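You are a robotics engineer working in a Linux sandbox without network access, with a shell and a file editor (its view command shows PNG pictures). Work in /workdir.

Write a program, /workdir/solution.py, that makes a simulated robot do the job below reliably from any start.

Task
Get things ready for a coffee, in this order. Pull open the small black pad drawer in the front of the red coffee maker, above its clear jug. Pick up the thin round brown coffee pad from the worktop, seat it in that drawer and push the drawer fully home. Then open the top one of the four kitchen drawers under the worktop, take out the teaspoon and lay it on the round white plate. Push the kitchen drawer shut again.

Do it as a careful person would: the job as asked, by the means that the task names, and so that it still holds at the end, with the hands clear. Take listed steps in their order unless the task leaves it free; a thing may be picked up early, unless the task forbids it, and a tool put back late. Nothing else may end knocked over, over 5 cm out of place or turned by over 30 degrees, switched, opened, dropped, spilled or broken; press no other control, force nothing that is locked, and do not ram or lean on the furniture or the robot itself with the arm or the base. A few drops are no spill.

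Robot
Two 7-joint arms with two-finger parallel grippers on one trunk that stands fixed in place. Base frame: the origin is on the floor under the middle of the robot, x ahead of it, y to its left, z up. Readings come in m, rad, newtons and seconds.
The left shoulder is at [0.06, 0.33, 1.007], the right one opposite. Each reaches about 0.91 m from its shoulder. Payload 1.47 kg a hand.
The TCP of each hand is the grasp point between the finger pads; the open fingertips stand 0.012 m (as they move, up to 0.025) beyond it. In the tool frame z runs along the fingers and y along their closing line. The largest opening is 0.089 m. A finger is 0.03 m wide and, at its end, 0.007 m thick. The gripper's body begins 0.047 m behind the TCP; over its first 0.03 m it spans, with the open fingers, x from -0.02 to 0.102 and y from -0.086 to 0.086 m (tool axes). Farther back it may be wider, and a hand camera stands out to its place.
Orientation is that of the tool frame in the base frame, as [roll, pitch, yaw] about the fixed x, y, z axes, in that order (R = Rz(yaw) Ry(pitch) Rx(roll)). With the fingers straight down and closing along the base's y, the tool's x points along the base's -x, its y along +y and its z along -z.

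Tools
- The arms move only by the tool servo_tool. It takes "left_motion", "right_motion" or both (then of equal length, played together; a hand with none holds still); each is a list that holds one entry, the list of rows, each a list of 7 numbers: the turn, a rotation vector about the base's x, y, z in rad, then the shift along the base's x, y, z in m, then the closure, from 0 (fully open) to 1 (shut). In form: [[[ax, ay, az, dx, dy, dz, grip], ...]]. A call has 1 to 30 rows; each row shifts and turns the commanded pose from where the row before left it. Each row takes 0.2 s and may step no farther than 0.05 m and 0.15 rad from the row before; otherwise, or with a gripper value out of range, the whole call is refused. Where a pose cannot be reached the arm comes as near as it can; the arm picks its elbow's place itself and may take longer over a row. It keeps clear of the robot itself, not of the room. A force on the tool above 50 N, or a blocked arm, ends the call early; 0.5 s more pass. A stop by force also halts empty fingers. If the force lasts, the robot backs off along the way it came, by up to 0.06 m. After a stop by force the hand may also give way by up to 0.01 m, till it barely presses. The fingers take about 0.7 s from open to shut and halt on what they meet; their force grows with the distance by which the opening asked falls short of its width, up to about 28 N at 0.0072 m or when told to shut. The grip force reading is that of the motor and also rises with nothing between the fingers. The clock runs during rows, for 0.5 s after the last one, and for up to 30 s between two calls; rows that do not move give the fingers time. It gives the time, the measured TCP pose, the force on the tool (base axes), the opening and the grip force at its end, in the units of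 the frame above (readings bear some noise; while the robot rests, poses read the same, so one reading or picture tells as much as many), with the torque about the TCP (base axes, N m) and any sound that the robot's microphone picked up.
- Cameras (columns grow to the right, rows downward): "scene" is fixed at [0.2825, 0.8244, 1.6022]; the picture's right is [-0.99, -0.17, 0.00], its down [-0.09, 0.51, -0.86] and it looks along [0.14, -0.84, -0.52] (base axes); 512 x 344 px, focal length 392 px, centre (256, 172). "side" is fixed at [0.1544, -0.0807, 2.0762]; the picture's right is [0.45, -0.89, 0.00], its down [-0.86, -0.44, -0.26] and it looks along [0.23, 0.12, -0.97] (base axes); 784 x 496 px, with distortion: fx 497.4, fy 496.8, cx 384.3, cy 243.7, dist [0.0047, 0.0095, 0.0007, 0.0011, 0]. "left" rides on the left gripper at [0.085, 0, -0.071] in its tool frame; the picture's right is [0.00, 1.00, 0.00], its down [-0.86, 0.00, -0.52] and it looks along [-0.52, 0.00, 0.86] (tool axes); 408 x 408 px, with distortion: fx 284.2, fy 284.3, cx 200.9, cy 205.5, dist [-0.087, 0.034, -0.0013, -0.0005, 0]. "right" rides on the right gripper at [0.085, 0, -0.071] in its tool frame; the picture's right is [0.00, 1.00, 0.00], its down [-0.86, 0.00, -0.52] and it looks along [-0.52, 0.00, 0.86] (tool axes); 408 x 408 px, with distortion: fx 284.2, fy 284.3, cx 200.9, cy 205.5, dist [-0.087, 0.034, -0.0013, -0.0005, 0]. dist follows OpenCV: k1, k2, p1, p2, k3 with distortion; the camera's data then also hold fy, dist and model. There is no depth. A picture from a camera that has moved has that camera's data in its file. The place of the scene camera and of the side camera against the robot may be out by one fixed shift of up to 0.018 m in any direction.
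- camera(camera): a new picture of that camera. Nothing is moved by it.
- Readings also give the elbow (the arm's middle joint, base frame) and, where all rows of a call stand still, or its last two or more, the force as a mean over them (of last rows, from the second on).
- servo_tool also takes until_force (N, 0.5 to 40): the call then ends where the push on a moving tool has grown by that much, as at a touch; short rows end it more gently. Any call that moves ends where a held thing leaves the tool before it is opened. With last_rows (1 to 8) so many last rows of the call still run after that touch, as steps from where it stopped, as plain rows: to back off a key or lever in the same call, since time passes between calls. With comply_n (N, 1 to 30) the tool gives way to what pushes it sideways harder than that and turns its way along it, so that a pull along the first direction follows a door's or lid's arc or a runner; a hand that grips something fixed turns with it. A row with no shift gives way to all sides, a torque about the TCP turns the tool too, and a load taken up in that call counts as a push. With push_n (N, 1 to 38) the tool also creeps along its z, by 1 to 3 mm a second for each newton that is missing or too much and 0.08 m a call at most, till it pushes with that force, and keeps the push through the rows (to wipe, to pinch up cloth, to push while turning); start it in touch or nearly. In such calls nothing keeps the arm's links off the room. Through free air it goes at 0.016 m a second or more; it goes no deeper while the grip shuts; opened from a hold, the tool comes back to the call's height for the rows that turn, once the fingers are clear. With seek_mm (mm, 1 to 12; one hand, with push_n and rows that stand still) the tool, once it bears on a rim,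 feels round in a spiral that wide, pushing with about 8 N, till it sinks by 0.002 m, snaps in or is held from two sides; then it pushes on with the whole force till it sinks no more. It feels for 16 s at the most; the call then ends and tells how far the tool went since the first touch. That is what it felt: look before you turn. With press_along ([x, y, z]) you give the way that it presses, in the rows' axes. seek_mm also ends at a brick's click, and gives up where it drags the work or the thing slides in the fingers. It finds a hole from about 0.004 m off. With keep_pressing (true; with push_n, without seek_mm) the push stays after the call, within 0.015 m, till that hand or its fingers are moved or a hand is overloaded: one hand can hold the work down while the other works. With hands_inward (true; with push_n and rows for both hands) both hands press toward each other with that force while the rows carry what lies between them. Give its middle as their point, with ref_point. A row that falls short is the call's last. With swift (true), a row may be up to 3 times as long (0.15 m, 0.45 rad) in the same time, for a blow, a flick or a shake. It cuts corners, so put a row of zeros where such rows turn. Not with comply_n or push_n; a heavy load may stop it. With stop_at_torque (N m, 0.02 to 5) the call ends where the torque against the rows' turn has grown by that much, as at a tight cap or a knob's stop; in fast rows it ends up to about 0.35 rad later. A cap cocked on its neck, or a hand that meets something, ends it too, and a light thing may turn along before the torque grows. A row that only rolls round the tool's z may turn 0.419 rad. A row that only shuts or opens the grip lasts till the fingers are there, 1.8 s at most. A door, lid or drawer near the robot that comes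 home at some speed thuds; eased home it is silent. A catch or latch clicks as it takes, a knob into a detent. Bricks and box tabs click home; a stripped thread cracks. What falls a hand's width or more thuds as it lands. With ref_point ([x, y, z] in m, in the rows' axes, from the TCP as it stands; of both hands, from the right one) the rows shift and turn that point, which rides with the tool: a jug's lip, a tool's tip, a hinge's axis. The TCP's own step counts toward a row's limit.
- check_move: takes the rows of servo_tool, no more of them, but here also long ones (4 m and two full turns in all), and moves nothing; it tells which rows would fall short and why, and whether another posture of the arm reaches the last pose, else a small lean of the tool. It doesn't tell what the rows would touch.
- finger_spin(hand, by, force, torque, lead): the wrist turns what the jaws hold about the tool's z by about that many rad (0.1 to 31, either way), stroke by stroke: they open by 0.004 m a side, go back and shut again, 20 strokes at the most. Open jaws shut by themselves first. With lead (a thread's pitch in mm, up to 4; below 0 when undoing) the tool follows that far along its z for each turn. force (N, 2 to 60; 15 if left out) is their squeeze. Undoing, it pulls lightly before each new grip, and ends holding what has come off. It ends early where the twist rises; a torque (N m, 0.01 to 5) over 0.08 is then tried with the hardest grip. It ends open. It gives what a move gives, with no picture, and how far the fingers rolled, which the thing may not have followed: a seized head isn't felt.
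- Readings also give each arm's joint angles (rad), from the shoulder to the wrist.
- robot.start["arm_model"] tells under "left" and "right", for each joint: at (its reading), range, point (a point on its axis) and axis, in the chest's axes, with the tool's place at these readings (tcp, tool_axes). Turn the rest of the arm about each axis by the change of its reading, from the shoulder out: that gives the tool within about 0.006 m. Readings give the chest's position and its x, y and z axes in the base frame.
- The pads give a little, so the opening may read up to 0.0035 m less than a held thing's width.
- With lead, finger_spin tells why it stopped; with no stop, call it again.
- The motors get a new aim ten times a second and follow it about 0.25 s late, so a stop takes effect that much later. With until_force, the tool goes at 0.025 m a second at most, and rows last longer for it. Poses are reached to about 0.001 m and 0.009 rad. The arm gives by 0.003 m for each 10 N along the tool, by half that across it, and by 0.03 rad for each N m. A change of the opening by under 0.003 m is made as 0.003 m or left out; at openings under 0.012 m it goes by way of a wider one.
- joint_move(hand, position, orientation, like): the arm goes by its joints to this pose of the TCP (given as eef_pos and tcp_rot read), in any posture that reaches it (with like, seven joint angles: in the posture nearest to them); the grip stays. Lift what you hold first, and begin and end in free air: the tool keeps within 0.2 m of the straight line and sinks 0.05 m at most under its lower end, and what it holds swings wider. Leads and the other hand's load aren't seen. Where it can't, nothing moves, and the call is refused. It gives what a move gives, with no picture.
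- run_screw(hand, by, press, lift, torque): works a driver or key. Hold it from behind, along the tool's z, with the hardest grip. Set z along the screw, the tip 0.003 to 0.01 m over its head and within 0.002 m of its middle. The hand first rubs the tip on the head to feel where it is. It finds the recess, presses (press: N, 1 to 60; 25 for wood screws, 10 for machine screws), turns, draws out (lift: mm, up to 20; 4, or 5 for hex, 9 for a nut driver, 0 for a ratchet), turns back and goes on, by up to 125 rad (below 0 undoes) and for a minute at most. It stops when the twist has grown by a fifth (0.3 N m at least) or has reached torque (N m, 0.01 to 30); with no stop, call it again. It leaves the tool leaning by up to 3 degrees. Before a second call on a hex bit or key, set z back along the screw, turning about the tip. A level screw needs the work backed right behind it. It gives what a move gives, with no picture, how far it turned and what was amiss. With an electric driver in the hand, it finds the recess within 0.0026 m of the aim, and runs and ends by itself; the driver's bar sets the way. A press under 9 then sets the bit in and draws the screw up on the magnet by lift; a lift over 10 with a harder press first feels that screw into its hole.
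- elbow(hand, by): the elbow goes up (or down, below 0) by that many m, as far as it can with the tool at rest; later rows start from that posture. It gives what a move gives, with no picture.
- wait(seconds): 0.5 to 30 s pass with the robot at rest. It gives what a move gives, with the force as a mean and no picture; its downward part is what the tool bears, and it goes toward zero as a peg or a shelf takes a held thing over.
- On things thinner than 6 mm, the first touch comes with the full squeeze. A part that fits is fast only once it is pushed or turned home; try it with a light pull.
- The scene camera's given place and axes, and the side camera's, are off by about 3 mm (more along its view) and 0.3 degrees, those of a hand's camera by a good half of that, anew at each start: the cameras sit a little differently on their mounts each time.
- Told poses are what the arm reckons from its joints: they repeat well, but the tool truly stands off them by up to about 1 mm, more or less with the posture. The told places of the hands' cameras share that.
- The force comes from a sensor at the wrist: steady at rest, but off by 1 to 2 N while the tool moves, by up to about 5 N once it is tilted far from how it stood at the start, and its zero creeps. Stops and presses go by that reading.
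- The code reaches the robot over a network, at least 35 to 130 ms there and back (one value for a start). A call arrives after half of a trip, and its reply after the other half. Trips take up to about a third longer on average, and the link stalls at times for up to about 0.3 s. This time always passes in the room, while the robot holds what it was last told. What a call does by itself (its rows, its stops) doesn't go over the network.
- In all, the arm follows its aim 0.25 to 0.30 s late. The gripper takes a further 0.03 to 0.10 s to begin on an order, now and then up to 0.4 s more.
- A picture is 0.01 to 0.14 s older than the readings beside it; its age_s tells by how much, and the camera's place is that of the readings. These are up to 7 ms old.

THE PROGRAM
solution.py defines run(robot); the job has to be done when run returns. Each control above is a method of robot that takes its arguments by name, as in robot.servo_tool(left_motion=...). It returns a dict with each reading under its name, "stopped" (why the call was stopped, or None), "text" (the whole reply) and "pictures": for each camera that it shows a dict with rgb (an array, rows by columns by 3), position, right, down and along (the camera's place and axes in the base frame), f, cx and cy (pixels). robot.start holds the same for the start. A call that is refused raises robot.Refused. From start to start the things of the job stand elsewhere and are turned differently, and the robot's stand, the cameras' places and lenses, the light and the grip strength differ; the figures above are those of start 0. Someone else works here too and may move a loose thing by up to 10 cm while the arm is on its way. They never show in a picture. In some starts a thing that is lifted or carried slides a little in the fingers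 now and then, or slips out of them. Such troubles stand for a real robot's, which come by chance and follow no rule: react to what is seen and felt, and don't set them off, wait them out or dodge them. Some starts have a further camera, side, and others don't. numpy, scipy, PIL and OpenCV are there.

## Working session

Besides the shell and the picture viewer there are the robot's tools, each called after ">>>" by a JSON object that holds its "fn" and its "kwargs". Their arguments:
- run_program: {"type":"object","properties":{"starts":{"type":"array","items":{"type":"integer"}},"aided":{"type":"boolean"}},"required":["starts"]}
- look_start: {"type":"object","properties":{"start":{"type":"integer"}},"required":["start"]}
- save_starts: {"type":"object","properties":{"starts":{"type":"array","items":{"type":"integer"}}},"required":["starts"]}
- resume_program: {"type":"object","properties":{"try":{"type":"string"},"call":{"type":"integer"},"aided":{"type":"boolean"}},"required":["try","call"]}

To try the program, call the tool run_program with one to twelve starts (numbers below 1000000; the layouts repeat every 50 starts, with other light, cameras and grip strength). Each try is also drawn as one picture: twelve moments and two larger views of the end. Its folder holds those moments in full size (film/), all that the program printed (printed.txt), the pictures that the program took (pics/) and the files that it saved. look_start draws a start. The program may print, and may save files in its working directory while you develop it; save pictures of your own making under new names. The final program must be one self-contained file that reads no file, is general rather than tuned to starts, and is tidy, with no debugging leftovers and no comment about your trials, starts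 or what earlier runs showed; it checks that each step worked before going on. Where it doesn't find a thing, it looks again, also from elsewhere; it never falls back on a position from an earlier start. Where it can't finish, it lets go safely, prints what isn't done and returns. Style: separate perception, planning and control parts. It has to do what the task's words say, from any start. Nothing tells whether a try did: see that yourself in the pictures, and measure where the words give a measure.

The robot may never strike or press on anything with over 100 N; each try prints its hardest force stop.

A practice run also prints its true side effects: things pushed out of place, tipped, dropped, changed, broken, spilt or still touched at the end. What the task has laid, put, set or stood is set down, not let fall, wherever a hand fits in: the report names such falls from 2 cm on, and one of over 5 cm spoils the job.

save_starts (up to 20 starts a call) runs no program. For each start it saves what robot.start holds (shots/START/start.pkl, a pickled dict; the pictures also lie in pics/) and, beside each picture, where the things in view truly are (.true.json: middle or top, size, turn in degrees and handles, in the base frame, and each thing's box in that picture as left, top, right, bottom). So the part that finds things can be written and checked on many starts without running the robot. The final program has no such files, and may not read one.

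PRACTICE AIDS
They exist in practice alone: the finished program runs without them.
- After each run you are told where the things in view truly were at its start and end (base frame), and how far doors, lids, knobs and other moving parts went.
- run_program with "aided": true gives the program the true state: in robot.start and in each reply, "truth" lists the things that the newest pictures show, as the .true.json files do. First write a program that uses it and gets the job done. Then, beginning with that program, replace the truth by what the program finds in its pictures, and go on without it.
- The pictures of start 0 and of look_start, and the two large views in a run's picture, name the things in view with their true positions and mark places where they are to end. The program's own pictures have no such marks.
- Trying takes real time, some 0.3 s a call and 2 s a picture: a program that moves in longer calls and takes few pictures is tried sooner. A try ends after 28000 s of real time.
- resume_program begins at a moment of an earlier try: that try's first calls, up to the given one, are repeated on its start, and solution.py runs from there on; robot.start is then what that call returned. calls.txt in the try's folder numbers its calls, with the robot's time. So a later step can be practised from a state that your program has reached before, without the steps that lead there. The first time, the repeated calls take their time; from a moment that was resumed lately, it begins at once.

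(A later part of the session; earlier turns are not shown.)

```bash
cd /workdir && cat src/d_spoon.py src/e_control.py
```

```text
SPOON_OPENING = 0.026
CLEAR_HEIGHT = 0.045  # of the fingertips over the worktop, once they are out of the drawer
CARRY_HEIGHT = 0.105  # so that a spoon which sags in the fingers still passes over the plate's rim
SPOON_OUTLINE = np.array([(-0.066, 0, 0.01), (-0.02, 0, 0.01), (0.047, 0.012, 0.01), (0.047, -0.012, 0.01), (0.066, 0, 0.01)])
TIGHTEST, EASY, ROOMY = 0.003, 0.009, 0.02  # clearances of the hand


def hand_clearance(poses, balls, boxes):
    return (distances(poses.carry(balls[:, :3]), boxes) - balls[:, 3]).min(-1)


def cramp(clearance):
    """The penalty for having no more room than that."""
    return 3 * np.square(np.maximum(0, 1 - clearance / ROOMY)) + 10 * np.square(np.maximum(0, 1 - clearance / EASY))


def stacked(poses):
    return Pose(np.array([pose.position for pose in poses]), np.array([pose.axes for pose in poses]))


def way_out(scene, pose, balls):
    """Poses from one in the drawer up to the clear height, on the clearest way; or None.

    The hand rises level by level, and between levels may shift across the gap and turn."""
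    first = pose.backed(0.016 / -pose.axes[2, 2])
    rise = max(0.001, scene.kitchen.origin[2] + CLEAR_HEIGHT - first.carry(balls[:FINGERTIP_BALLS, :3])[:, 2].min())
    rises = np.linspace(0, rise, 2 + int(rise / 0.015))
    shifts, turns = np.arange(-44, 13) * 0.005, rad(np.arange(-9, 10) * 10)
    axes = np.array([first.turned(angle).axes for angle in turns])
    effort = 0.012 * np.arange(-6, 7)[:, None] ** 2 + 0.24 * np.arange(-1, 2) ** 2
    boxes, costs = scene.obstacles(), []
    for level in rises:
        if costs:
            before = ndimage.grey_erosion(costs[-1], structure=-effort, mode="constant", cval=np.inf)
        else:
            before = np.where((shifts[:, None] == 0) & (turns == 0), 0.0, np.inf)
        cells = np.nonzero(np.isfinite(before))
        free = hand_clearance(Pose(first.position + level * UP + shifts[cells[0], None] * scene.kitchen.inward,
                                   axes[cells[1]]), balls, boxes)
        before[cells] += np.where(free > TIGHTEST, cramp(free), np.inf)
        if not np.isfinite(before).any():
            return None
        costs.append(before)
    way, cell = [], np.unravel_index(costs[-1].argmin(), costs[-1].shape)
    for index in reversed(range(len(rises))):
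        way.append(first.shifted(rises[index] * UP + shifts[cell[0]] * scene.kitchen.inward).turned(turns[cell[1]]))
        around = np.pad(costs[index - 1], ((6, 6), (1, 1)), constant_values=np.inf)[cell[0]:cell[0] + 13, cell[1]:cell[1] + 3]
        cell = np.add(cell, np.unravel_index((around + effort).argmin(), effort.shape)) - (6, 1)
    return [pose] + way[::-1]


def rest_of(way, pose):
    """The poses of a rising or falling way that still lie ahead of this pose."""
    sign = np.sign(way[-1].position[2] - way[0].position[2])
    return [ahead for ahead in way[:-1] if sign * (ahead.position[2] - pose.position[2]) > 0.003] + way[-1:]


class Pinch(namedtuple("Pinch", "along lean side roll twist")):
    """A hold on the spoon: so far from its middle, leaning along it and to its side.

    With a twist, the closing fingers first turn the spoon by that much."""

    def held(self, spoon):
        """Where the spoon lies once the fingers have shut on it."""
        return Frame(spoon.to_base((self.along, 0, 0)), spoon.heading + self.twist).moved((-self.along, 0, 0))

    def pose(self, held):
        axes = Rotation.from_rotvec(self.side * held.inward).as_matrix() @ tool_axes(held.heading, self.lean, self.roll)
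        ahead = 0.6 * FINGER_HALF_WIDTH * np.cos(self.lean) * np.clip(self.lean / rad(25), -1, 1)
        tips = (self.along + ahead, 0.005 * np.tan(self.side), lowest_corner(axes, SPOON_OPENING))
        return tips_at(held.to_base(tips), axes, SPOON_OPENING)

    def penalty(self):
        return 30 * abs(self.along + 0.012) + abs(self.lean) + 3 * abs(self.side) + 4 * abs(self.twist)


PLAIN_PINCHES = [Pinch(along, lean, 0.0, roll, 0.0)
                 for along, lean, roll in product((-0.012, -0.028, 0.005), rad([0, -15, 15, -30, 30]), rad([0, 180]))]
AWKWARD_PINCHES = [Pinch(*values) for values in product((-0.012, -0.028, 0.005), rad(np.arange(-40, 41, 10)),
                                                        rad(np.arange(-16, 17, 8)), rad([0, 180]), rad(np.arange(-24, 25, 12)))]


def pinch_sketches(scene, spoon, plate, pinches, least):
    """Pinches that the hand has room for, each with a rough way to the plate to judge the reach by."""
    poses = [pinch.pose(pinch.held(spoon)) for pinch in pinches]
    free = hand_clearance(stacked(poses), hand_balls(SPOON_OPENING), scene.obstacles())
    penalties = np.array([pinch.penalty() for pinch in pinches]) + cramp(free)
    options = []
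    for index in [index for index in np.argsort(penalties) if free[index] > least][:60]:
        for hand, swing in product(HANDS, rad([-75, 0, 75])):
            laid = pinches[index].pose(Frame(plate, spoon.heading + swing))
            options.append(Option(hand, [poses[index], poses[index].shifted(0.2 * UP), laid], SPOON_OPENING,
                                  penalties[index], dict(hold=pinches[index])))
    return options


def carrying_options(scene, spoon, pinch, plate):
    """Go in to the pinch and out again, and carry the spoon to the plate, never over the floor."""
    held = pinch.held(spoon)
    hold = pinch.pose(held)
    outline = (held.to_base(SPOON_OUTLINE) - hold.position) @ hold.axes
    balls = hand_balls(SPOON_OPENING)
    if scene.in_drawer(spoon):
        way = way_out(scene, hold, np.vstack([balls, np.column_stack([outline, np.zeros(len(outline))])]))
    else:
        way = [hold.shifted(rise * UP) for rise in (0, 0.025, CLEAR_HEIGHT)]
    if way is None:
        return []
    top, options = way[-1].shifted((CARRY_HEIGHT - CLEAR_HEIGHT) * UP), []
    penalty = pinch.penalty() + cramp(hand_clearance(stacked(way), balls, scene.obstacles()).min())
    edge = scene.handle.to_local(top.position)
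    if edge[0] < 0:
        edge[:2] = -0.01, np.clip(scene.handle.to_local(plate)[1], 0.08 - TRAY_HALF_WIDTH, TRAY_HALF_WIDTH - 0.08)
    for hand, swing in product(HANDS, rad(np.arange(-120, 121, 20))):
        heading = held.heading + hold.gap_to(top)[1][2] + swing
        laid = pinch.pose(Frame(plate, heading))
        carry = [top, Pose(scene.handle.to_base(edge), top.turned(swing / 2).axes),
                 Pose(np.append(laid.position[:2], top.position[2]), laid.axes)]
        options.append(Option(hand, way[::-1] + way[1:] + carry + [laid], SPOON_OPENING, penalty + 0.3 * abs(swing),
                              dict(hold=pinch, way=way, carry=carry, heading=heading)))
    return options


# ======================================================================================
# Control: moving the arms and reading the sensors
# ======================================================================================

class Arms:
    """The robot's controls, in terms of poses."""
    FAST, SLOW, CREEP = 0.035, 0.012, 0.002  # length of a row
    STICK = 0.041  # length of the rows at whose reversal steel just stays put in a drawer
    GIVE = 0.00015  # how far the arm springs for each newton

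    def __init__(self, robot, chains):
        self.robot, self.chains, self.readings = robot, chains, robot.start
        self.closure = {hand: float(np.clip(1 - self.width(hand) / FULL_OPENING, 0, 1)) for hand in HANDS}

    def pose(self, hand):
        return Pose(np.array(self.readings[hand + "_eef_pos"]),
                    Rotation.from_euler("xyz", self.readings[hand + "_tcp_rot"]).as_matrix())

    def joints(self):
        return {hand: np.array(self.readings[hand + "_joint angles"]) for hand in HANDS}

    def width(self, hand):
        return self.readings[hand + "_width"]

    def force(self, hand):
        return np.array(self.readings[hand + "_ft_force"])

    def view(self, camera):
        return self.seen(camera, self.robot.camera(camera=camera)["pictures"][camera])

    def view_from(self, hand, pose):
        self.go(hand, pose)
        return self.view(hand)

    def seen(self, camera, picture):
        return View(picture, self.pose(camera), self.width(camera)) if camera in HANDS else View(picture)

    def encoded(self, hand, rows):
        return [[*map(float, twist), *map(float, shift), self.closure[hand]] for twist, shift in rows]

    def reaches(self, hand, poses):
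        """Whether the robot's own check finds the poses in reach, one after the other."""
        poses = [self.pose(hand), *poses[:-1][::1 + len(poses) // 30], poses[-1]]
        rows = [here.gap_to(there)[::-1] for here, there in zip(poses, poses[1:])]
        return "fall short" not in self.robot.check_move(**{hand + "_motion": [self.encoded(hand, rows)]})["text"]

    def play(self, hand, rows, **limits):
        """Play rows of (turn, shift); tells whether all of them ran."""
        rows = self.encoded(hand, rows)
        for first in range(0, len(rows), 30):
            self.readings = self.robot.servo_tool(**{hand + "_motion": [rows[first:first + 30]]}, **limits)
            if self.readings["stopped"]:
                return False
        return True

    def line(self, hand, *poses, step=FAST, **limits):
        """Move through the poses in straight lines; tells whether nothing stopped the move."""
        rows, here = [], self.pose(hand)
        for pose in poses:
            shift, twist = here.gap_to(pose)
            count = 1 + int(max(np.linalg.norm(shift) / step, np.linalg.norm(twist) / 0.12))
            rows += [(twist / count, shift / count)] * count
            here = pose
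        return self.play(hand, rows, **limits)

    def go(self, hand, *poses, step=FAST, width=None):
        """Move through free air, and make sure of arriving."""
        if width is not None and abs(width - self.width(hand)) > 0.002:
            self.set_width(hand, width)
        for leg in (poses, poses[-1:], poses[-1:]):
            if not self.line(hand, *leg, step=step):
                raise Trouble(f"the {hand} arm was stopped: {self.readings['stopped']}")
            shift, twist = self.pose(hand).gap_to(poses[-1])
            if np.linalg.norm(shift) < 0.003 and np.linalg.norm(twist) < 0.03:
                return
        if np.linalg.norm(shift) > 0.01 or np.linalg.norm(twist) > 0.08:
            raise Trouble(f"the {hand} arm fell short of its aim")

    def feel(self, hand, offset, force, step=CREEP):
        """Shift the tool until it meets that force; tells whether it did."""
        return not self.line(hand, self.pose(hand).shifted(offset), step=step, until_force=force)

    def set_width(self, hand, width):
        """Open or shut the fingers; gives the opening they came to."""
        self.closure[hand] = float(np.clip(1 - width / FULL_OPENING, 0, 1))
        self.play(hand, [(np.zeros(3), np.zeros(3))])
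        return self.width(hand)

    def clamp(self, hand):
        """Shut the fingers on something that stands fast, and give way to it; gives its width."""
        before = self.force(hand)
        self.set_width(hand, 0.0)
        self.play(hand, [(np.zeros(3), self.GIVE * (self.force(hand) - before))])
        return self.width(hand)

    def holding(self, hand):
        return self.closure[hand] == 1 and self.width(hand) > 0.0012

    def slide(self, hand, way):
        self.line(hand, self.pose(hand).shifted(way), step=0.007)

    def slide_to_touch(self, hand, way):
        """Slide what the hand holds nearly all the way, and on by feel till it touches something."""
        margin = 0.012 * way / np.linalg.norm(way)
        self.slide(hand, way - margin)
        self.feel(hand, 2 * margin, 8, step=0.001)

    def slide_home(self, hand, way, forces):
        """Ease what the hand holds to its stop at the end of the way, with the least of the forces that does it."""
        home, along = self.pose(hand).shifted(way), way / np.linalg.norm(way)
        if np.linalg.norm(way) > 0.02:
            self.line(hand, home.shifted(-0.012 * along), step=0.005, until_force=forces[-1])
        for force in forces:
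            felt = not self.line(hand, home.shifted(0.012 * along), step=0.001, until_force=force)
            if (home.position - self.pose(hand).position) @ along < 0.006:
                self.line(hand, self.pose(hand).shifted(0.003 * felt * along), step=0.001)
                return

    def jog(self, hand, way, shift):
        """Rock a drawer to and fro on the way, so that what lies loose in it slides back along the way by the shift.

        Each stroke starts and ends softly and turns briskly; only the turn makes things slide."""
        start, along = self.pose(hand), way / np.linalg.norm(way)
        strokes = 1 + int(abs(shift) / 0.025)
        row = np.sign(shift) * (self.STICK + 0.77 * abs(shift) / strokes)
        self.slide(hand, way if shift > 0 else 0.05 * way)
        self.play(hand, [(np.zeros(3), share * row * along) for share in (-0.5, -1, 1, 0.5, 0)] * strokes, swift=True)
        self.line(hand, start, step=0.007)

    def travel(self, hand, route):
        """Follow a route of postures in short stages; tells whether the arm kept to it."""
        for goal in route:
            start = self.joints()[hand]
            stages = 1 + int(np.max(np.abs(goal - start) * [1, 1, 1, 1, 0.8, 0.8, 0.4]) / 0.8)
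            for posture in np.linspace(start, goal, stages + 1)[1:]:
                tool = self.chains[hand].forward(posture)[0]
                try:
                    self.readings = self.robot.joint_move(
                        hand=hand, position=tool.position.tolist(), like=posture.tolist(),
                        orientation=Rotation.from_matrix(tool.axes).as_euler("xyz").tolist())
                except self.robot.Refused:
                    return False
                if self.readings["stopped"]:
                    raise Trouble(f"the {hand} arm was stopped on its way: {self.readings['stopped']}")
                if np.abs(self.joints()[hand] - posture).max() > 0.4:
                    return False
        return True


class Mover:
    """Brings one hand at a time to its work, while the other waits at the side."""

    def __init__(self, robot, scene):
        self.scene, self.planner = scene, Planner(robot.start)
        self.arms = Arms(robot, self.planner.chains)
        self.mounts = {hand: self.mount(robot.start["pictures"][hand], self.arms.pose(hand)) for hand in HANDS}

    @staticmethod
    def mount(picture, tool):
        """The pose of a hand's camera in its tool frame."""
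        axes = np.column_stack([picture["right"], picture["down"], picture["along"]])
        return Pose((picture["position"] - tool.position) @ tool.axes, tool.axes.T @ axes)

    def arrive(self, hand, posture):
        """Travel to the posture, by a new route if the arm does not keep to the first."""
        for attempt in range(3):
            route = self.planner.route(hand, posture, self.arms.width(hand), self.scene.obstacles(travelling=True),
                                       self.arms.joints(), roundabout=attempt > 0)
            if route is None:
                return False
            if self.arms.travel(hand, route):
                return True
        return False

    def park(self, hand):
        if hand in self.planner.parked and np.abs(self.arms.joints()[hand] - self.planner.parked[hand]).max() < 0.1:
            return
        options = parking_options(hand, self.planner.chains[hand].shoulder)
        for _, posture in self.planner.ranked(options, self.scene.obstacles(travelling=True), self.arms.joints())[:8]:
            if self.arrive(hand, posture):
                self.planner.parked[hand] = self.arms.joints()[hand]
                return
        raise Trouble(f"the {hand} arm finds no way to the side")

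    def park_both(self):
        for hand in HANDS:
            self.park(hand)

    def begin(self, options, obstacles=None):
        """Go to the first pose of the best option and give that option, or None if none works."""
        for option, posture in self.planner.ranked(options, obstacles or self.scene.obstacles(), self.arms.joints())[:12]:
            self.park(other_than(option.hand))
            if self.arrive(option.hand, posture) and self.arms.reaches(option.hand, option.poses):
                self.arms.go(option.hand, option.poses[0], width=option.width)
                return option
        return None

    def view(self, target, eyes, hands=HANDS):
        """A hand camera's view of the target, or None if no hand gets to one of the eyes."""
        options = viewing_options({hand: self.mounts[hand] for hand in hands}, target, eyes, self.scene.kitchen.heading)
        option = self.begin(options, self.scene.obstacles(travelling=True))
        return self.arms.view(option.hand) if option else None
```

```bash
cd /workdir && cat src/f_scout.py src/g_job.py
```

```text
# ======================================================================================
# Looking: where to point the cameras, and what to conclude from their pictures
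# ======================================================================================

def around(reach):
    return [(-reach, reach)] * 2


class Scout:
    """Finds things roughly in wide views and then exactly from near, and keeps the scene up to date."""
    WORKTOP = (0.0, 0.45), (-0.9, 0.9)
    NEARBY = around(0.12)  # a loose thing may have been moved meanwhile

    def __init__(self, mover, pictures):
        self.mover, self.arms, self.scene = mover, mover.arms, mover.scene
        self.fixed = [camera for camera in pictures if camera not in HANDS]
        self.wide = [self.arms.seen(camera, pictures[camera]) for camera in (*HANDS, *self.fixed)]
        self.last_seen = {}

    def look(self, frame, target, *eyes):
        view = self.mover.view(frame.to_base(target), frame.to_base(eyes))
        if view is None:
            raise Trouble("no hand gets to where its camera has to look from")
        return view

    def surveys(self):
        """Sets of wide views: those at hand, and then new ones from other places along the worktop."""
        yield self.wide
        kitchen = self.scene.kitchen
        for places in ((-0.2, 0.2), (0.45, 0.0, -0.45)):
            self.mover.park_both()
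            views = [self.arms.view(camera) for camera in self.fixed]
            for y in np.add(places, kitchen.to_local(BASE.origin)[1]):
                views.append(self.mover.view(kitchen.to_base((0.08, y, 0)), kitchen.to_base([(-0.22, y, 0.4), (-0.28, y, 0.33)])))
            self.wide = [view for view in views[::-1] if view]
            yield self.wide

    def seek(self, name, spot, confirm):
        """Try the place where a thing was last seen, then those that spot(views) gives, till confirm(place) finds it."""
        def places():
            yield self.last_seen.get(name)
            for views in self.surveys():
                yield from spot(views)

        for place in places():
            with suppress(Trouble):
                if place is not None and (found := confirm(place)) is not None:
                    self.last_seen[name] = found
                    return found
        raise Trouble(f"the {name} is nowhere to be seen")

    def worktop(self):
        for tilt, shift in ((0, -0.06), (-25, 0.06), (50, -0.06)):
            pairs = []
            for hand in HANDS:
                position, axes = self.arms.pose(hand)
                first = Pose(position, turn("y", rad(tilt)) @ axes)
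                pairs.append([self.arms.view_from(hand, pose) for pose in (first, first.shifted((shift, 0, 0)))])
            if kitchen := find_worktop(pairs):
                self.scene.kitchen = refine_edge([view for pair in pairs for view in pair], kitchen)
                return self.mover.park_both()
        raise Trouble("the worktop is nowhere to be seen")

    def maker(self):
        """Find the coffee maker, and how far its basket is out."""
        def confirm(maker):
            self.scene.maker = maker
            views = [self.look(maker, (-0.05, -0.02, 0.13), (-0.36, y, 0.34), (-0.42, y, 0.3)) for y in (-0.08, 0.08)]
            maker = find_maker(views, kitchen)
            maker = maker and refine_maker(views, maker)
            basket = maker and find_basket(views[-1], maker)
            if basket:
                self.scene.maker, self.scene.basket_out = maker, -maker.to_local(basket.origin)[0]
                return maker
            return None

        kitchen = self.scene.kitchen
        self.seek("coffee maker", lambda views: [find_maker(views, kitchen)], confirm)

    def basket(self):
        """Look into the basket from near; gives where the pad lies in or on it, or None."""
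        for aside in (0.0, 0.06):
            maker = self.scene.maker
            view = self.look(maker, (-0.1, 0, BASKET_FLOOR), (-0.245, aside, 0.38), (-0.3, aside, 0.36), (-0.36, aside, 0.34))
            if basket := find_basket(view, maker):
                x, y, _ = maker.to_local(basket.origin)
                self.scene.maker, self.scene.basket_out = maker.moved((0, y, 0)), -x
                return find_pad(view, basket.moved(BASKET_FLOOR * UP), around(0.05), 0.25)
            self.maker()
        raise Trouble("the pad drawer is not to be seen")

    def on_worktop(self, point):
        return Frame(np.append(point[:2], self.scene.kitchen.origin[2]), self.scene.kitchen.heading)

    def pad(self):
        """The point under the pad, and a near view of it."""
        def confirm(place):
            views.append(self.look(self.on_worktop(place), (0, 0, 0), (-0.12, 0, 0.25), (-0.2, 0, 0.25)))
            return find_pad(views[-1], self.on_worktop(place), self.NEARBY, 0.45)

        views = []
        return self.seek("coffee pad", lambda wide: (find_pad(view, self.scene.kitchen, self.WORKTOP, 0.55) for view in wide), confirm), views[-1]

    def pad_ahead(self, hand, pad):
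        """The pad's place as the hand that is about to take it sees it, or None."""
        return find_pad(self.arms.view(hand), self.on_worktop(pad), self.NEARBY, 0.4)

    def plate(self):
        """The middle of the plate's floor, and the spoon's frame if that lies on the plate."""
        def confirm(place):
            views.append(self.look(self.on_worktop(place), (0, 0, 0), (-0.12, 0, 0.29), (-0.22, 0, 0.3)))
            return find_plate(views[-1], self.on_worktop(place), self.NEARBY, 0.5)

        views = []
        middle = self.seek("plate", lambda wide: (find_plate(view, self.scene.kitchen, self.WORKTOP, 0.55) for view in wide), confirm)
        plate = self.on_worktop(middle).moved(PLATE_FLOOR * UP)
        inside = views[-1].within(plate.to_base(PLATE_BODY * (0.95, 0.95, 1)))
        return plate.origin, find_spoon([inside], plate, around(0.15), [], 0.25)

    def plate_below(self, hand, plate):
        """The plate's middle as the hand over it sees it, or else as a fixed camera does."""
        for camera in (hand, *self.fixed):
            middle = find_plate(self.arms.view(camera), self.on_worktop(plate), self.NEARBY, 0.4)
            if middle is not None:
                return middle + PLATE_FLOOR * UP
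        raise Trouble("the plate is no longer where it was")

    def handle_views(self, handle):
        return [self.look(handle, (0, 0, 0), (-0.12, 0, 0.28), (-0.16, 0, 0.28)),
                self.look(handle, (0, 0, -0.02), (-0.2, 0, 0.1), (-0.2, 0, 0.15), (-0.13, 0, 0.15))]

    def handle(self):
        """Find the handle of the top drawer, which is shut."""
        self.scene.handle = self.seek("top drawer", lambda views: [find_handle(views, self.scene.kitchen)],
                                      lambda handle: refine_handle(self.handle_views(handle), handle))
        self.scene.kitchen = self.scene.handle.moved((0.002, 0, BAR_DEPTH))

    def drawer(self):
        """See how far the kitchen drawer is out."""
        handle = find_drawer(self.handle_views(self.scene.drawer()), self.scene.handle)
        if handle is None:
            raise Trouble("the drawer's handle is not to be seen")
        self.scene.drawer_out = -self.scene.handle.to_local(handle.origin)[0]

    def spoon_near(self, spoon, spans, least):
        """The spoon's frame from a near view that shows all of it, or None."""
        screens = self.scene.screens()
        place = Frame(spoon.origin, self.scene.kitchen.heading)
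        view = self.look(place, (0, 0, 0), *clear_eyes(place, spoon.to_base(SPOON_OUTLINE), screens))
        return find_spoon([view], place, spans, screens, least)

    def spoon_in_drawer(self):
        """Look the drawer's floor over, from above and then from lower down; None if the spoon is not there."""
        scene = self.scene
        floor = scene.handle.moved(TRAY_FLOOR * UP)
        front = max(-0.27, TRAY_FRONT - scene.drawer_out)
        for middle, height in ((front / 2 + 0.02, 0.337), (0.12, 0.2)):
            with suppress(Trouble):
                views = [self.look(floor, (middle, y, 0), (front, y, height), (front + 0.05, y, height)) for y in (-0.11, 0.11)]
                spoon = find_spoon(views, floor, self.tray_spans(floor.origin, 1.0), scene.screens(), 0.1)
                if spoon := spoon and self.spoon_near(spoon, self.tray_spans(spoon.origin, 0.13), 0.18):
                    return spoon
        return None

    def spoon(self, expected):
        """The spoon's frame: near the expected one, if that is given, or anywhere in the drawer; or None."""
        with suppress(Trouble):
            if expected:
                spans = self.tray_spans(expected.origin, 0.15) if self.scene.in_drawer(expected) else around(0.15)
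                if spoon := self.spoon_near(expected, spans, 0.25):
                    return spoon
        return self.spoon_in_drawer()

    def tray_spans(self, point, reach):
        """The ranges of x and y that the drawer's floor has within reach of the point."""
        x, y, _ = self.scene.drawer().to_local(point)
        spans = (TRAY_FRONT - x, TRAY_BACK - x), (-TRAY_HALF_WIDTH - y, TRAY_HALF_WIDTH - y)
        return [(max(low + 0.005, -reach), min(high - 0.005, reach)) for low, high in spans]


# ======================================================================================
# The job
# ======================================================================================

Step = namedtuple("Step", "words act check attempts")


class Job:
    """The steps. Each begins by looking, ends with the hand open and clear, and has a check of its own."""
    HOME = 0.008  # as near to shut as the cameras can tell

    def __init__(self, robot):
        self.scene = Scene()
        self.mover = Mover(robot, self.scene)
        self.arms = self.mover.arms
        self.scout = Scout(self.mover, robot.start["pictures"])
        self.spoon = self.plate = None
        self.laid = False
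        self.tried = Counter()

    def achieve(self, step):
        for _ in range(step.attempts):
            try:
                step.act()
            except Trouble as trouble:
                print(f"Trying to {step.words}: {trouble}.")
            with suppress(Trouble):
                if step.check():
                    return True
        return False

    def begin(self, options, obstacles=None):
        option = self.mover.begin(options, obstacles)
        if option is None:
            raise Trouble("no hand has room and reach for it")
        return option

    def slide(self, options, motion):
        """Grip a part of a drawer and move it by motion(hand, way); gives how far it has moved."""
        arms, option = self.arms, self.begin(options, self.scene.fixtures())
        hand, (_, first, last, clear), thickness = option.hand, option.poses, option.notes["thickness"]
        try:
            if not arms.line(hand, first, step=arms.SLOW, until_force=8):
                raise Trouble("the fingers met something on their way to the drawer")
            if abs(arms.clamp(hand) - thickness) > 0.005:
                raise Trouble("the fingers missed the drawer")
            motion(hand, last.position - first.position)
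            if abs(arms.width(hand) - thickness) > 0.005:
                raise Trouble("the drawer slipped from the fingers")
            return arms.pose(hand).position - first.position
        finally:
            arms.set_width(hand, option.width)
            arms.go(hand, arms.pose(hand).shifted(clear.position - last.position))

    def set_down(self, hand, opening):
        """Lower what the hand holds till it is borne, and open the fingers; tells whether it was held till then."""
        if self.arms.holding(hand):
            self.arms.feel(hand, -0.3 * UP, 2.5)
        held = self.arms.holding(hand)
        self.arms.set_width(hand, opening)
        return held

    # The coffee maker

    def open_basket(self):
        if self.scene.kitchen is None:
            self.scout.worktop()
        self.scout.maker()
        self.slide(tab_options(self.scene, BASKET_TRAVEL - 0.002), self.arms.slide)

    def basket_is_open(self):
        if self.scene.maker:
            self.scout.basket()
        return self.scene.basket_out > BASKET_TRAVEL - 0.012

    def seat_pad(self):
        arms, (pad, view) = self.arms, self.scout.pad()
        option = self.begin(pad_options(self.scene, pad, lambda heading: 5 * clutter(view, pad, heading)))
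        hand, (_, hold, lifted, *carry, seat) = option.hand, option.poses
        seen = self.scout.pad_ahead(hand, pad)
        if seen is None or np.linalg.norm(seen - pad) > 0.015:
            raise Trouble("the pad is no longer where it was")
        hold = hold.shifted((seen - pad) / 2)
        try:
            arms.go(hand, hold.shifted(0.035 * UP))
            arms.feel(hand, -0.045 * UP, 4, step=0.004)
            arms.go(hand, arms.pose(hand).shifted(0.0048 * UP), step=0.003)
            if abs(arms.set_width(hand, 0.0) - 2 * PAD_RADIUS) > 0.008:
                raise Trouble("the fingers missed the pad")
            if not (arms.line(hand, lifted, step=0.015) and arms.line(hand, *carry, step=0.025) and arms.holding(hand)):
                self.scout.last_seen["coffee pad"] = arms.pose(hand).position
                raise Trouble("the pad did not get to the drawer")
            arms.go(hand, carry[-1])
            arms.feel(hand, seat.position - arms.pose(hand).position, 3, step=0.004)
            arms.set_width(hand, 2 * PAD_RADIUS + 0.007)
            arms.set_width(hand, 2 * PAD_RADIUS - 0.002)
        except Trouble:
            self.set_down(hand, PAD_OPENING)
            raise
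        finally:
            arms.go(hand, arms.pose(hand).shifted(0.04 * UP), step=0.01)

    def pad_is_seated(self):
        pad = self.scout.basket()
        return pad is not None and np.linalg.norm(self.scene.basket().to_local(pad)[:2]) < 0.012

    def shut_basket(self):
        self.slide(tab_options(self.scene, 0.0), partial(self.arms.slide_home, forces=(4, 8, 16)))
        self.scene.basket_out = 0.0

    def basket_is_shut(self):
        self.scout.maker()
        return self.scene.basket_out < self.HOME

    # The kitchen drawer

    def slide_drawer(self, options, end, motion):
        scene = self.scene
        try:
            scene.drawer_out -= self.slide(options(scene, end), motion) @ scene.handle.inward
        except Trouble:
            self.scout.drawer()
            raise

    def open_drawer(self):
        """Pull the handle till a hand gets at the drawer's front from above, and then that.

        Where the robot's stand leaves little room, the drawer comes out right up to it."""
        scene, arms = self.scene, self.arms
        if scene.handle is None:
            self.scout.handle()
        end = min(scene.drawer_room(), WIDE_OPEN)
        if end < HANDLE_FREE:
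            return self.slide_drawer(handle_options, end + 0.012, arms.slide_to_touch)
        if scene.drawer_out < RIM_FREE - 0.01:
            self.slide_drawer(handle_options, RIM_FREE, arms.slide)
        self.slide_drawer(rim_options, end, arms.slide)

    def drawer_is_open(self):
        return self.scene.handle is not None and self.scene.drawer_out > min(self.scene.drawer_room(), WIDE_OPEN) - 0.015

    def shut_drawer(self):
        if self.scene.drawer_out > HANDLE_FREE + 0.015:
            self.slide_drawer(rim_options, RIM_FREE, self.arms.slide)
        self.slide_drawer(handle_options, 0.0, partial(self.arms.slide_home, forces=(28, 40)))

    def drawer_is_shut(self):
        self.scout.drawer()
        return self.scene.drawer_out < self.HOME

    # The teaspoon

    def lay_spoon(self):
        """Carry the spoon to the plate, or else get it to where a hand has room for that."""
        self.plate, on_plate = self.scout.plate()
        self.spoon = on_plate or self.scout.spoon(self.spoon)
        if self.spoon is None:
            return self.jog_spoon(0.1)
        depth = self.scene.too_deep(self.spoon)
        option = self.begin_pinch(PLAIN_PINCHES, EASY)
        if option is None and abs(depth) > 0.012 and self.tried["jog"] < 5:
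            return self.jog_spoon(depth)
        if option := option or self.begin_pinch(AWKWARD_PINCHES, TIGHTEST):
            return self.carry_spoon(option)
        if not self.scene.in_drawer(self.spoon):
            raise Trouble("no hand has room to get at the teaspoon")
        self.jog_spoon(0.07)  # against the drawer's front, which turns it

    def jog_spoon(self, shift):
        """Rock the drawer so that the spoon slides forward by about that much."""
        end = self.scene.drawer_out - 0.095
        self.tried["jog"] += 1
        self.slide_drawer(rim_options if end > RIM_FREE - 0.01 else handle_options, end, partial(self.arms.jog, shift=shift))
        if self.spoon:
            self.spoon = Frame(self.spoon.origin - shift * self.scene.handle.inward, self.spoon.heading)

    def begin_pinch(self, pinches, least):
        """Go to the start of the best pinch that has that clearance and has not failed; gives its option, or None."""
        sketches = pinch_sketches(self.scene, self.spoon, self.plate, [pinch for pinch in pinches if not self.tried[pinch]], least)
        plans = [carrying_options(self.scene, self.spoon, pinch, self.plate)
                 for pinch in self.mover.planner.holds(sketches, self.arms.joints(), 20)]
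        for options in sorted(filter(None, plans), key=lambda options: options[0].penalty):
            if option := self.mover.begin(options):
                self.tried[option.notes["hold"]] += 1
                return option
        return None

    def descend(self, hand, way):
        """Go down the way until the fingertips touch."""
        if not self.arms.line(hand, *rest_of(way[:0:-1], self.arms.pose(hand)), step=0.005, until_force=7):
            raise Trouble("the hand met something on its way down")
        self.arms.feel(hand, way[0].backed(-0.008).position - self.arms.pose(hand).position, 3)

    def ascend(self, hand, way):
        return self.arms.line(hand, *rest_of(way[1:], self.arms.pose(hand)), step=0.005, until_force=8)

    def carry_spoon(self, option):
        arms, hand, way, carry = self.arms, option.hand, option.notes["way"], option.notes["carry"]
        try:
            self.descend(hand, way)
            if option.notes["hold"].side:
                arms.set_width(hand, 0.013)
                arms.feel(hand, -0.008 * UP, 3)
            arms.set_width(hand, 0.0)
            if not arms.holding(hand):
                raise Trouble("the fingers missed the teaspoon")
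            if not (self.ascend(hand, way) and arms.holding(hand)):
                raise Trouble("the teaspoon did not come up")
        except Trouble:
            if arms.holding(hand):
                self.descend(hand, way)
            arms.set_width(hand, SPOON_OPENING)
            self.ascend(hand, way)
            raise
        try:
            if not (arms.line(hand, *carry, step=0.025) and arms.holding(hand)):
                raise Trouble("the teaspoon did not get to the plate")
            for _ in range(2):
                moved = self.scout.plate_below(hand, self.plate) - self.plate
                if np.linalg.norm(moved) < 0.03:
                    break
                self.plate = self.plate + moved
                arms.go(hand, arms.pose(hand).shifted(moved), step=0.025)
        finally:
            self.spoon = Frame(self.scene.ground_under(arms.pose(hand).position), option.notes["heading"])
            above = arms.pose(hand)
            self.laid = self.set_down(hand, SPOON_OPENING)
            arms.go(hand, above)

    def spoon_is_on_plate(self):
        if not self.laid:
            return False
        plate, spoon = self.scout.plate()
        return spoon is not None and np.linalg.norm(spoon.origin - plate) < 0.045

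    def carry_out(self):
        """Do the steps in their order; gives the words of those that are not done."""
        errands = [(Step("pull open the pad drawer", self.open_basket, self.basket_is_open, 3),
                    Step("seat the coffee pad in its drawer", self.seat_pad, self.pad_is_seated, 6),
                    Step("push the pad drawer home", self.shut_basket, self.basket_is_shut, 3)),
                   (Step("open the top kitchen drawer", self.open_drawer, self.drawer_is_open, 4),
                    Step("lay the teaspoon on the plate", self.lay_spoon, self.spoon_is_on_plate, 12),
                    Step("push the kitchen drawer shut", self.shut_drawer, self.drawer_is_shut, 3))]
        undone = []
        for opening, *rest in errands:
            if undone or not self.achieve(opening):
                undone += [opening, *rest]
            else:
                undone += [step for step in rest if not self.achieve(step)]
        for hand in HANDS if self.scene.kitchen else ():
            with suppress(Trouble):
                self.mover.park(hand)
        return [step.words for step in undone]


def run(robot):
    undone = Job(robot).carry_out()
    print("Not done: " + "; ".join(undone) + "." if undone else "The pad is in the coffee maker and the teaspoon is on the plate.")
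```

```bash
cd /workdir && for f in dev/build.sh dev/hooks2.py dev/table.py dev/inject.py dev/sum.sh dev/ed.py dev/sp.py dev/ms.py dev/m3.py dev/data.py; do echo "=== $f"; cat $f; done; ls; ls /tmp/*.pkl
```

```text
=== dev/build.sh
#!/bin/bash
cd /workdir; cat src/a_* src/b_* src/c_* src/d_planning.py src/d_scene.py src/d_spoon.py src/e_* src/f_* src/g_* "$@" > solution.py; python3 -m py_compile solution.py
=== dev/hooks2.py
# ---- development hooks
import pickle, time, sys, traceback
TRUTH=dict(); COUNT=[0]; JOB=[None]; SAVE=[True]
def log(*a):
    with open('log.txt','a') as f: print(*a,file=f)
def _caller():
    f=sys._getframe(2); names=[]
    while f and len(names)<12:
        names.append(f.f_code.co_name); f=f.f_back
    for n in names:
        if n not in('view','look','confirm','<listcomp>','seek','view_from','places','_w','<lambda>','<genexpr>'): return n.replace('_','')
    return 'x'
def _view(self,camera):
    rep=self.robot.camera(camera=camera); p=rep['pictures'][camera]
    for x in rep.get('truth',[]): TRUTH[x['name']]=x
    COUNT[0]+=1
    v=self.seen(camera,p); q=dict(p); q['rgb']=cv2.imencode('.png',p['rgb'])[1]; name='%02d_%s.pkl'%(COUNT[0],_caller())
    pickle.dump((q,list(TRUTH.values()),{k:v for k,v in self.readings.items() if k not in('pictures','arm_model','text','truth')},camera,[x['name'] for x in rep.get('truth',[])]),open(name,'wb'))
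    log('   view',name,camera); return v
Arms.view=_view
def _wrap(cls,name,after):
    f=getattr(cls,name)
    def _w(self,*a,**k):
        try: r=f(self,*a,**k)
        except Trouble as e:
            log('  !',name,e); raise
        try: after(self,r,*a,**k)
        except Exception as e: log('  (hook',name,repr(e),')')
        return r
    setattr(cls,name,_w)
mm=lambda v: np.round(1000*np.asarray(v,float)).astype(int).tolist()
def _play(self,r,hand,rows,**k):
    l=self.readings; who=sys._getframe(2).f_code.co_name
    fr=sys._getframe(2)
    while fr.f_code.co_name in ("line","_iline","_w"): fr=fr.f_back
    who=fr.f_code.co_name
    if who=='go' and not l['stopped']: return
    snd=[x for x in l.get('text','').split('\n') if any(w in x.lower() for w in('sound','heard','click','thud'))]
    st=l['stopped'] or ''
    log('    ',who,hand[0],'t',l['t'],'p',mm(l[hand+'_eef_pos']),'F',l[hand+'_ft_force'],'w',l[hand+'_width'],'FELT' if 'as much as was asked' in st else st[:110],*snd)
_wrap(Arms,'play',_play)
def _true_maker():
    b=TRUTH['coffee maker pad drawer']; return Frame(np.array(b['handles'][0]),bearing(-np.array(b['axis']))).moved((0.073+b['now'],0,-0.185)),b['now']
def _maker(self,r):
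    m,now=_true_maker(); s=self.scene
    log('  MAKER err',mm(m.to_local(s.maker.origin)),round(np.degrees(wrapped(s.maker.heading-m.heading)),1),'out',mm(s.basket_out),'true',mm(now),'pad',None if r is None else mm(s.basket().to_local(r)), 'truepad',mm(m.moved((-now,0,BASKET_FLOOR)).to_local(TRUTH['coffee pad']['centre'])),TRUTH['coffee pad']['tilt'])
_wrap(Scout,'maker',_maker); _wrap(Scout,'basket',_maker)
_wrap(Scout,'pad',lambda s,r: log('  PAD err',mm(r[0]-TRUTH['coffee pad']['centre']),'at',mm(s.scene.kitchen.to_local(r[0]))))
_wrap(Scout,'pad_ahead',lambda s,r,*a: log('  PADAHEAD err',None if r is None else mm(r-TRUTH['coffee pad']['centre'])))
_wrap(Scout,'plate',lambda s,r: log('  PLATE err',mm(r[0]-TRUTH['plate 2h']['top']),r[1] and mm(r[1].origin-r[0])))
_wrap(Scout,'plate_below',lambda s,r,*a: log('  PLATEBELOW err',mm(r-TRUTH['plate 2h']['top']),TRUTH['teaspoon']['tilt']))
def _handle(self,r):
    d=TRUTH['top cooker side unit drawer']; h=Frame(np.array(d['handles'][0]),bearing(-np.array(d['axis']))); s=self.scene
    log('  HANDLE err',mm(h.to_local(s.drawer().origin)),round(np.degrees(wrapped(s.handle.heading-h.heading)),1),'out',mm(s.drawer_out),'true',mm(d['now']),'room',mm(s.drawer_room()))
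_wrap(Scout,'handle',_handle); _wrap(Scout,'drawer',_handle)
def spoon_text(sc):
    t=TRUTH['teaspoon']; return f"spoon {mm(sc.handle.to_local(t['centre']))} yaw {round(np.degrees(wrapped(rad(t['yaw'])-sc.handle.heading)))} tilt {t['tilt']}"
def _spoon(self,r,*a):
    t=TRUTH['teaspoon']; T=Frame(np.array(t['centre']),rad(t['yaw']))
    log('  SPOON err',None if r is None else (mm(T.to_local(r.origin)),round(np.degrees(wrapped(r.heading-T.heading)))),spoon_text(self.scene),'out',mm(self.scene.drawer_out))
_wrap(Scout,'spoon_near',_spoon)
def _begin(self,o,options,*a):
    if o is None: log('  NOPLAN',sys._getframe(2).f_code.co_name,len(options))
    elif o.width==PAD_OPENING: log('  PLAN',o.hand,'pad',round(o.penalty,2))
    elif 'hold' in o.notes: log('  PLAN',o.hand,type(o.notes['hold']).__name__,np.round(o.notes['hold'],3).tolist(),round(float(o.penalty),2),'free',mm(hand_clearance(stacked(o.notes['way']),hand_balls(SPOON_OPENING),self.scene.obstacles()).min()),'cpu',round(time.process_time()-T0[0]))
_wrap(Mover,'begin',_begin)
_wrap(Job,'jog_spoon',lambda s,r,shift: log('  JOG',mm(shift),'out',mm(s.scene.drawer_out)))
_achieve=Job.achieve; T0=[0]
def _a(self,step):
    n=[0]
    def act():
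        n[0]+=1; log('STEP',step.words,n[0],'t',self.arms.readings['t']); step.act()
    def check():
        r=step.check(); log('CHECK',r); return r
    return _achieve(self,Step(step.words,act,check,step.attempts))
Job.achieve=_a
_print=print
def run(robot):
    T0[0]=time.process_time(); TRUTH.clear()
    for x in robot.start.get('truth',[]): TRUTH[x['name']]=x
    job=JOB[0]=Job(robot); undone=job.carry_out(); log('END',undone,'cpu',round(time.process_time()-T0[0]))
    print('undone',undone)
=== dev/table.py
TABLE={10:[('spoon',2.3)],11:[('spoon',2.5)],12:[('spoon',2.4),('pad',0.7)],13:[('spoon',2.8),('pad',1.8)],15:[('spoon',2.2),('pad',2.4)],17:[('spoon',2.6),('pad',2.8)]}
=== dev/inject.py
# ---- injected troubles, by start number (development only)
import os

_N=int(os.getcwd().split('start')[1].split('_')[0]); FAULTS=list(TABLE.get(_N,[]))
_line=Arms.line
def _take(kind):
    for f in FAULTS:
        if f[0]==kind: FAULTS.remove(f); log('  INJECT',f); return f
def _iline(self,hand,*poses,**k):
    who=sys._getframe(1).f_code.co_name
    f=len(poses)>=3 and self.holding(hand) and _take({'carry_spoon':'spoon','seat_pad':'pad','carry_pad':'pad'}.get(who,'-'))
    if not f: return _line(self,hand,*poses,**k)
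    leg=int(f[1]); a=([self.pose(hand)]+list(poses))[leg]; b=poses[leg]; sh,tw=a.gap_to(b); s=f[1]-leg
    _line(self,hand,*poses[:leg],Pose(a.position+s*sh,Rotation.from_rotvec(s*tw).as_matrix()@a.axes),**k)
    self.set_width(hand,self.width(hand)+0.012); self.set_width(hand,0.0); return False
Arms.line=_iline
=== dev/sum.sh
#!/bin/bash
# short account of runs: dev/sum.sh 018
for d in /workdir/runs/$1_start${2:-*}; do echo "== $(basename $d): $(grep -E '^END' $d/log.txt)"; grep -E "  !|NOPLAN|CHECK False|hook|thud|left the|stopped|PLAN .* Pinch|SPOON|JOG" $d/log.txt | uniq -c | cut -c6-${W:-135}; grep -vE "^undone" $d/printed.txt | uniq -c | tail -8 | cut -c1-160; done
=== dev/ed.py
def edit(p,*pairs):
    p='/workdir/'+p; s=open(p).read()
    for a,b in zip(pairs[::2],pairs[1::2]):
        assert s.count(a)==1,(p,a,s.count(a)); s=s.replace(a,b)
    open(p,'w').write(s)
=== dev/sp.py
from data import *
from fake import Fake
import lib
STOP={1:0.19,4:0.19,3:0.254}
SP={1:(0.074+0.173,-0.056,-20),3:(0.076+0.243,-0.144,-109),4:(-0.034+0.176,-0.029,110)}
def setup(n,out=None):
    sc=truescene(n); sc.drawer_out=out or STOP.get(n) or min(sc.drawer_room(),WIDE_OPEN); M=Mover(Fake(n,lib.__dict__),sc); M.park_both()
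    return sc,M,np.array(TR.truth(n)['plate 2h']['top'])
def spoon_at(sc,x,y,yaw): return Frame(sc.drawer().to_base((x,y,TRAY_FLOOR)),sc.handle.heading+rad(yaw))
def txt(sc,s): return f"({mm(sc.handle.to_local(s.origin)[:2])},{round(np.degrees(wrapped(s.heading-sc.handle.heading)))})"
mm=lambda v: np.round(1000*np.asarray(v,float)).astype(int).tolist()
def attempt(sc,M,plate,spoon,verbose=True):
    J=M.arms.joints()
    for rnd in range(5):
        for name,holds,sk,plan in (('plain',PLAIN_PINCHES,pinch_sketches,carrying_options),('awk',AWKWARD_PINCHES,pinch_sketches,carrying_options),('drag',TOUCHES,touch_sketches,dragging_options)):
            t=time.time(); S=sk(sc,spoon,plate,holds); Hs=M.planner.holds(S,J,12); found=None; nplan=0
            for hold in Hs:
                O=plan(sc,spoon,hold,plate); nplan+=bool(O); R=M.planner.ranked(O,sc.obstacles(),J)
                if R: found=R[0][0]; break
            if verbose: print('  ',txt(sc,spoon),name,'sketches',len(S),'holds',len(Hs),'ways',nplan,found and (found.hand,np.round(hold,3).tolist()),round(time.time()-t,1))
            if found: break
        if not found: return False
        if name!='drag': return True
        st=found.notes['stroke']; spoon=Frame(spoon.origin+(st[-1].position-st[0].position)*(1,1,0),spoon.heading)
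    return False
if __name__=='__main__':
    for n in (1,4,3):
        sc,M,plate=setup(n); print(n,attempt(sc,M,plate,spoon_at(sc,*SP[n])))
=== dev/ms.py
from m2 import *
import random,lib
def build():
    random.seed(2); S={}
    fs=[f for f in sorted(glob.glob('/workdir/runs/0[123][0-9]*/*.pkl')) if 'spoonnear' in f or 'spoonindrawer' in f or '_plate.' in f]; random.shuffle(fs); cnt=Counter()
    def add(k,f,n,lim,per=1):
        if cnt[k,n]<per and len(S.setdefault(k,[]))<lim: cnt[k,n]+=1; S[k].append(f)
    for f in fs:
        try: v=loadv(f)
        except Exception: continue
        t=v.T.get('teaspoon')
        if not t or v.cam not in HANDS or v.saw is None: continue
        c=np.array(t['centre'])
        if '_plate.' in f: add('plate+' if np.linalg.norm(c-v.T['plate 2h']['top'])<0.05 else 'plate-',f,v.n,10); continue
        if c[2]>0.85 or c[2]<0.7: continue
        sc=truescene(v.n%50,v.T); vis=in_sight(v,Frame(c*(1,1,0)+(0,0,0.759),rad(t['yaw'])).to_base(spoon_outline()),sc.screens()).mean()
        dark=sc.handle.to_local(c)[0]>0.0
        if vis>0.9: add('dark+' if dark else 'drawer+',f,v.n,10); add('drawer-',f,v.n,14)
        elif vis>0.38: add('part+',f,v.n,14,3)
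    pos,neg=pickle.load(open('/tmp/wt.pkl','rb')); S['work+']=pos[:4]+pos[14:22:2]; S['work-']=[f for f in neg if '_pad.' not in f][::4]
    pickle.dump(S,open('/tmp/ms.pkl','wb')); return S
def args(k,f):
    v=loadv(f)
    if k.startswith('work'):
        K=kitchen_of(v); c=K.to_local(v.T['plate 2h']['top']); return v,(masked(v),K.moved((0,c[1],0)),[(0.004,0.22),(-0.2,0.2)],[])
    sc=truescene(v.n%50,v.T); t=v.T['teaspoon']; c=np.array(t['centre'])
    if k.startswith('plate'):
        P=Frame(np.array(v.T['plate 2h']['top']),sc.kitchen.heading); return v,(v.within(P.to_base(PLATE_BODY*(0.95,0.95,1))),P,around(0.15),[])
    floor=sc.handle.moved(TRAY_FLOOR*UP); x,y,_=sc.drawer().to_local(floor.origin)
    if k=='drawer-': v.paint(v.open,Frame(c*(1,1,0)+(0,0,0.759),rad(t['yaw'])).to_base(block((-0.085,-0.03,0),(0.085,0.03,0.015),0)),0)
    return v,(v,floor,[(TRAY_FRONT-x+0.005,min(TRAY_BACK-x-0.005,0.25)),(-0.245,0.245)],sc.screens())
def report(m):
    S=pickle.load(open('/tmp/ms.pkl','rb')) if os.path.exists('/tmp/ms.pkl') else build()
    for k in sorted(S):
        out=[]
        for f in S[k]:
            v,a=args(k,f); r=m(*a)
            if r is None: continue
            e=err(v,r) if k[-1]=='+' else (round(float(r[0]),2),0,0,0); far=max(abs(e[1]),abs(e[2]))
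            out.append('%.2f'%e[0]+('X' if far>60 else 'x' if far>12 or abs(e[3])>10 else ''))
        print('  ',k,' '.join(sorted(out)).replace('0.','.'),flush=True)
=== dev/m3.py
from wt import *
def find_rims(view, worktop, pad):
    """Points on the rims of whatever stands near the pad, from the long sharp edges that they show."""
    x = worktop.to_local(pad)[0]
    points = grid(Frame(pad + 0.02 * UP, worktop.heading), np.arange(max(0.015 - x, -0.12), 0.12, 0.0012), np.arange(-0.12, 0.12, 0.0012))
    itself = np.zeros_like(view.open); view.paint(itself, pad + PAD_BODY * (1.2, 1.2, 1), 1)
    seen = ndimage.binary_erosion(view.read(view.open, points)[1] & (view.read(itself, points)[0] == 0), iterations=2)
    nearest = tuple(ndimage.distance_transform_edt(~seen, return_distances=False, return_indices=True))
    values = view.read(blur(view.brightness, 0.5), points)[0][nearest]
    slopes = np.dot(np.stack(np.gradient(values - blur(values, 2.5)), -1), (1, 1j))
    grain = 2.5 * np.median(np.abs(slopes[seen])) + 0.012
    edges = seen * slopes ** 2 / (np.abs(slopes) ** 2 + grain ** 2)
    return points[(np.abs(ndimage.gaussian_filter(edges, 3)) > 0.2) & (np.abs(edges) > 0.45)]
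TH=0.05
if __name__=='__main__':
    fs=sorted(glob.glob('/workdir/runs/0[23][0-9]*/08_pad.pkl')); seenn=set(); ims=[]
    fs=[f for f in fs if not (f.split('start')[1] in seenn or seenn.add(f.split('start')[1]))]
    for f in fs[:25]+sorted(glob.glob('/workdir/runs/033_start13/*_pad.pkl'))[1:4]:
        v=loadv(f); K=kitchen_of(v); pad=np.array(v.T['coffee pad']['centre'])*(1,1,0)+(0,0,0.91)
        im=dots(bgr(v),v,find_rims(v,K,pad)); u=v.project(pad).astype(int); im=cv2.copyMakeBorder(im,120,120,120,120,0)
        ims.append(im[u[1]+20:u[1]+220,u[0]:u[0]+240])
    mont(ims,'/workdir/view/a.png',7,0.8,labels=[' ']*99)
=== dev/data.py
import sys,glob,time; sys.path.insert(0,'/workdir/dev')
import numpy as np; np.set_printoptions(linewidth=200,suppress=True)
from lib import *
import truth as TR, pk
from mont import mont
def mkview(p,rd,cam):
    if cam in HANDS: v=View(p,Pose(np.array(rd[cam+'_eef_pos']),Rotation.from_euler('xyz',rd[cam+'_tcp_rot']).as_matrix()),rd[cam+'_width'])
    else: v=View(p)
    v.rgb=p['rgb']; v.cam=cam; v.rd=rd; return v
def startviews(n):
    st=TR.start(n); return {c:mkview(p,st,c) for c,p in st['pictures'].items()}
def loadv(f):
    p,T,rd=pk.load(f); v=mkview(p,rd,p['camera']); v.T=T; v.f=f; v.saw=p['seen']; v.n=int(f.split('start')[1].split('/')[0]); return v
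def files(tag,runs='0[01][0-9]'):
    return sorted(f for f in glob.glob(f'/workdir/runs/{runs}_start*/*_{tag}.pkl') if int(f.split('runs/')[1][:3])>=9)
def truescene(n,T=None):
    T=T or TR.truth(n); d=TR.truth(n)['top cooker side unit drawer']; yaw=bearing(-np.array(d['axis'])); H=Frame(np.array(d['handles'][0]),yaw)
    b=T['coffee maker pad drawer']; my=bearing(-np.array(b['axis']))
    sc=Scene(H.moved((0.002,0,0.114)),Frame(np.array(b['handles'][0]),my).moved((0.073+b['now'],0,-0.185)),H)
    sc.basket_out=b['now']; sc.drawer_out=T['top cooker side unit drawer']['now']; return sc
def bgr(v): return v.rgb[:,:,::-1].copy()
def dots(im,v,pts,col=(0,255,0)):
    for u in v.project(np.asarray(pts,float).reshape(-1,3)):
        if abs(u).max()<2000: cv2.circle(im,(int(round(u[0])),int(round(u[1]))),0,col,-1)
    return im
def grey(a,lo,hi): return cv2.cvtColor(np.clip((a-lo)/(hi-lo)*255,0,255).astype(np.uint8),cv2.COLOR_GRAY2BGR)
__pycache__
dev
old
pics
runs
shots
solution.py
src
start0
view
/tmp/ms.pkl
/tmp/wt.pkl
```

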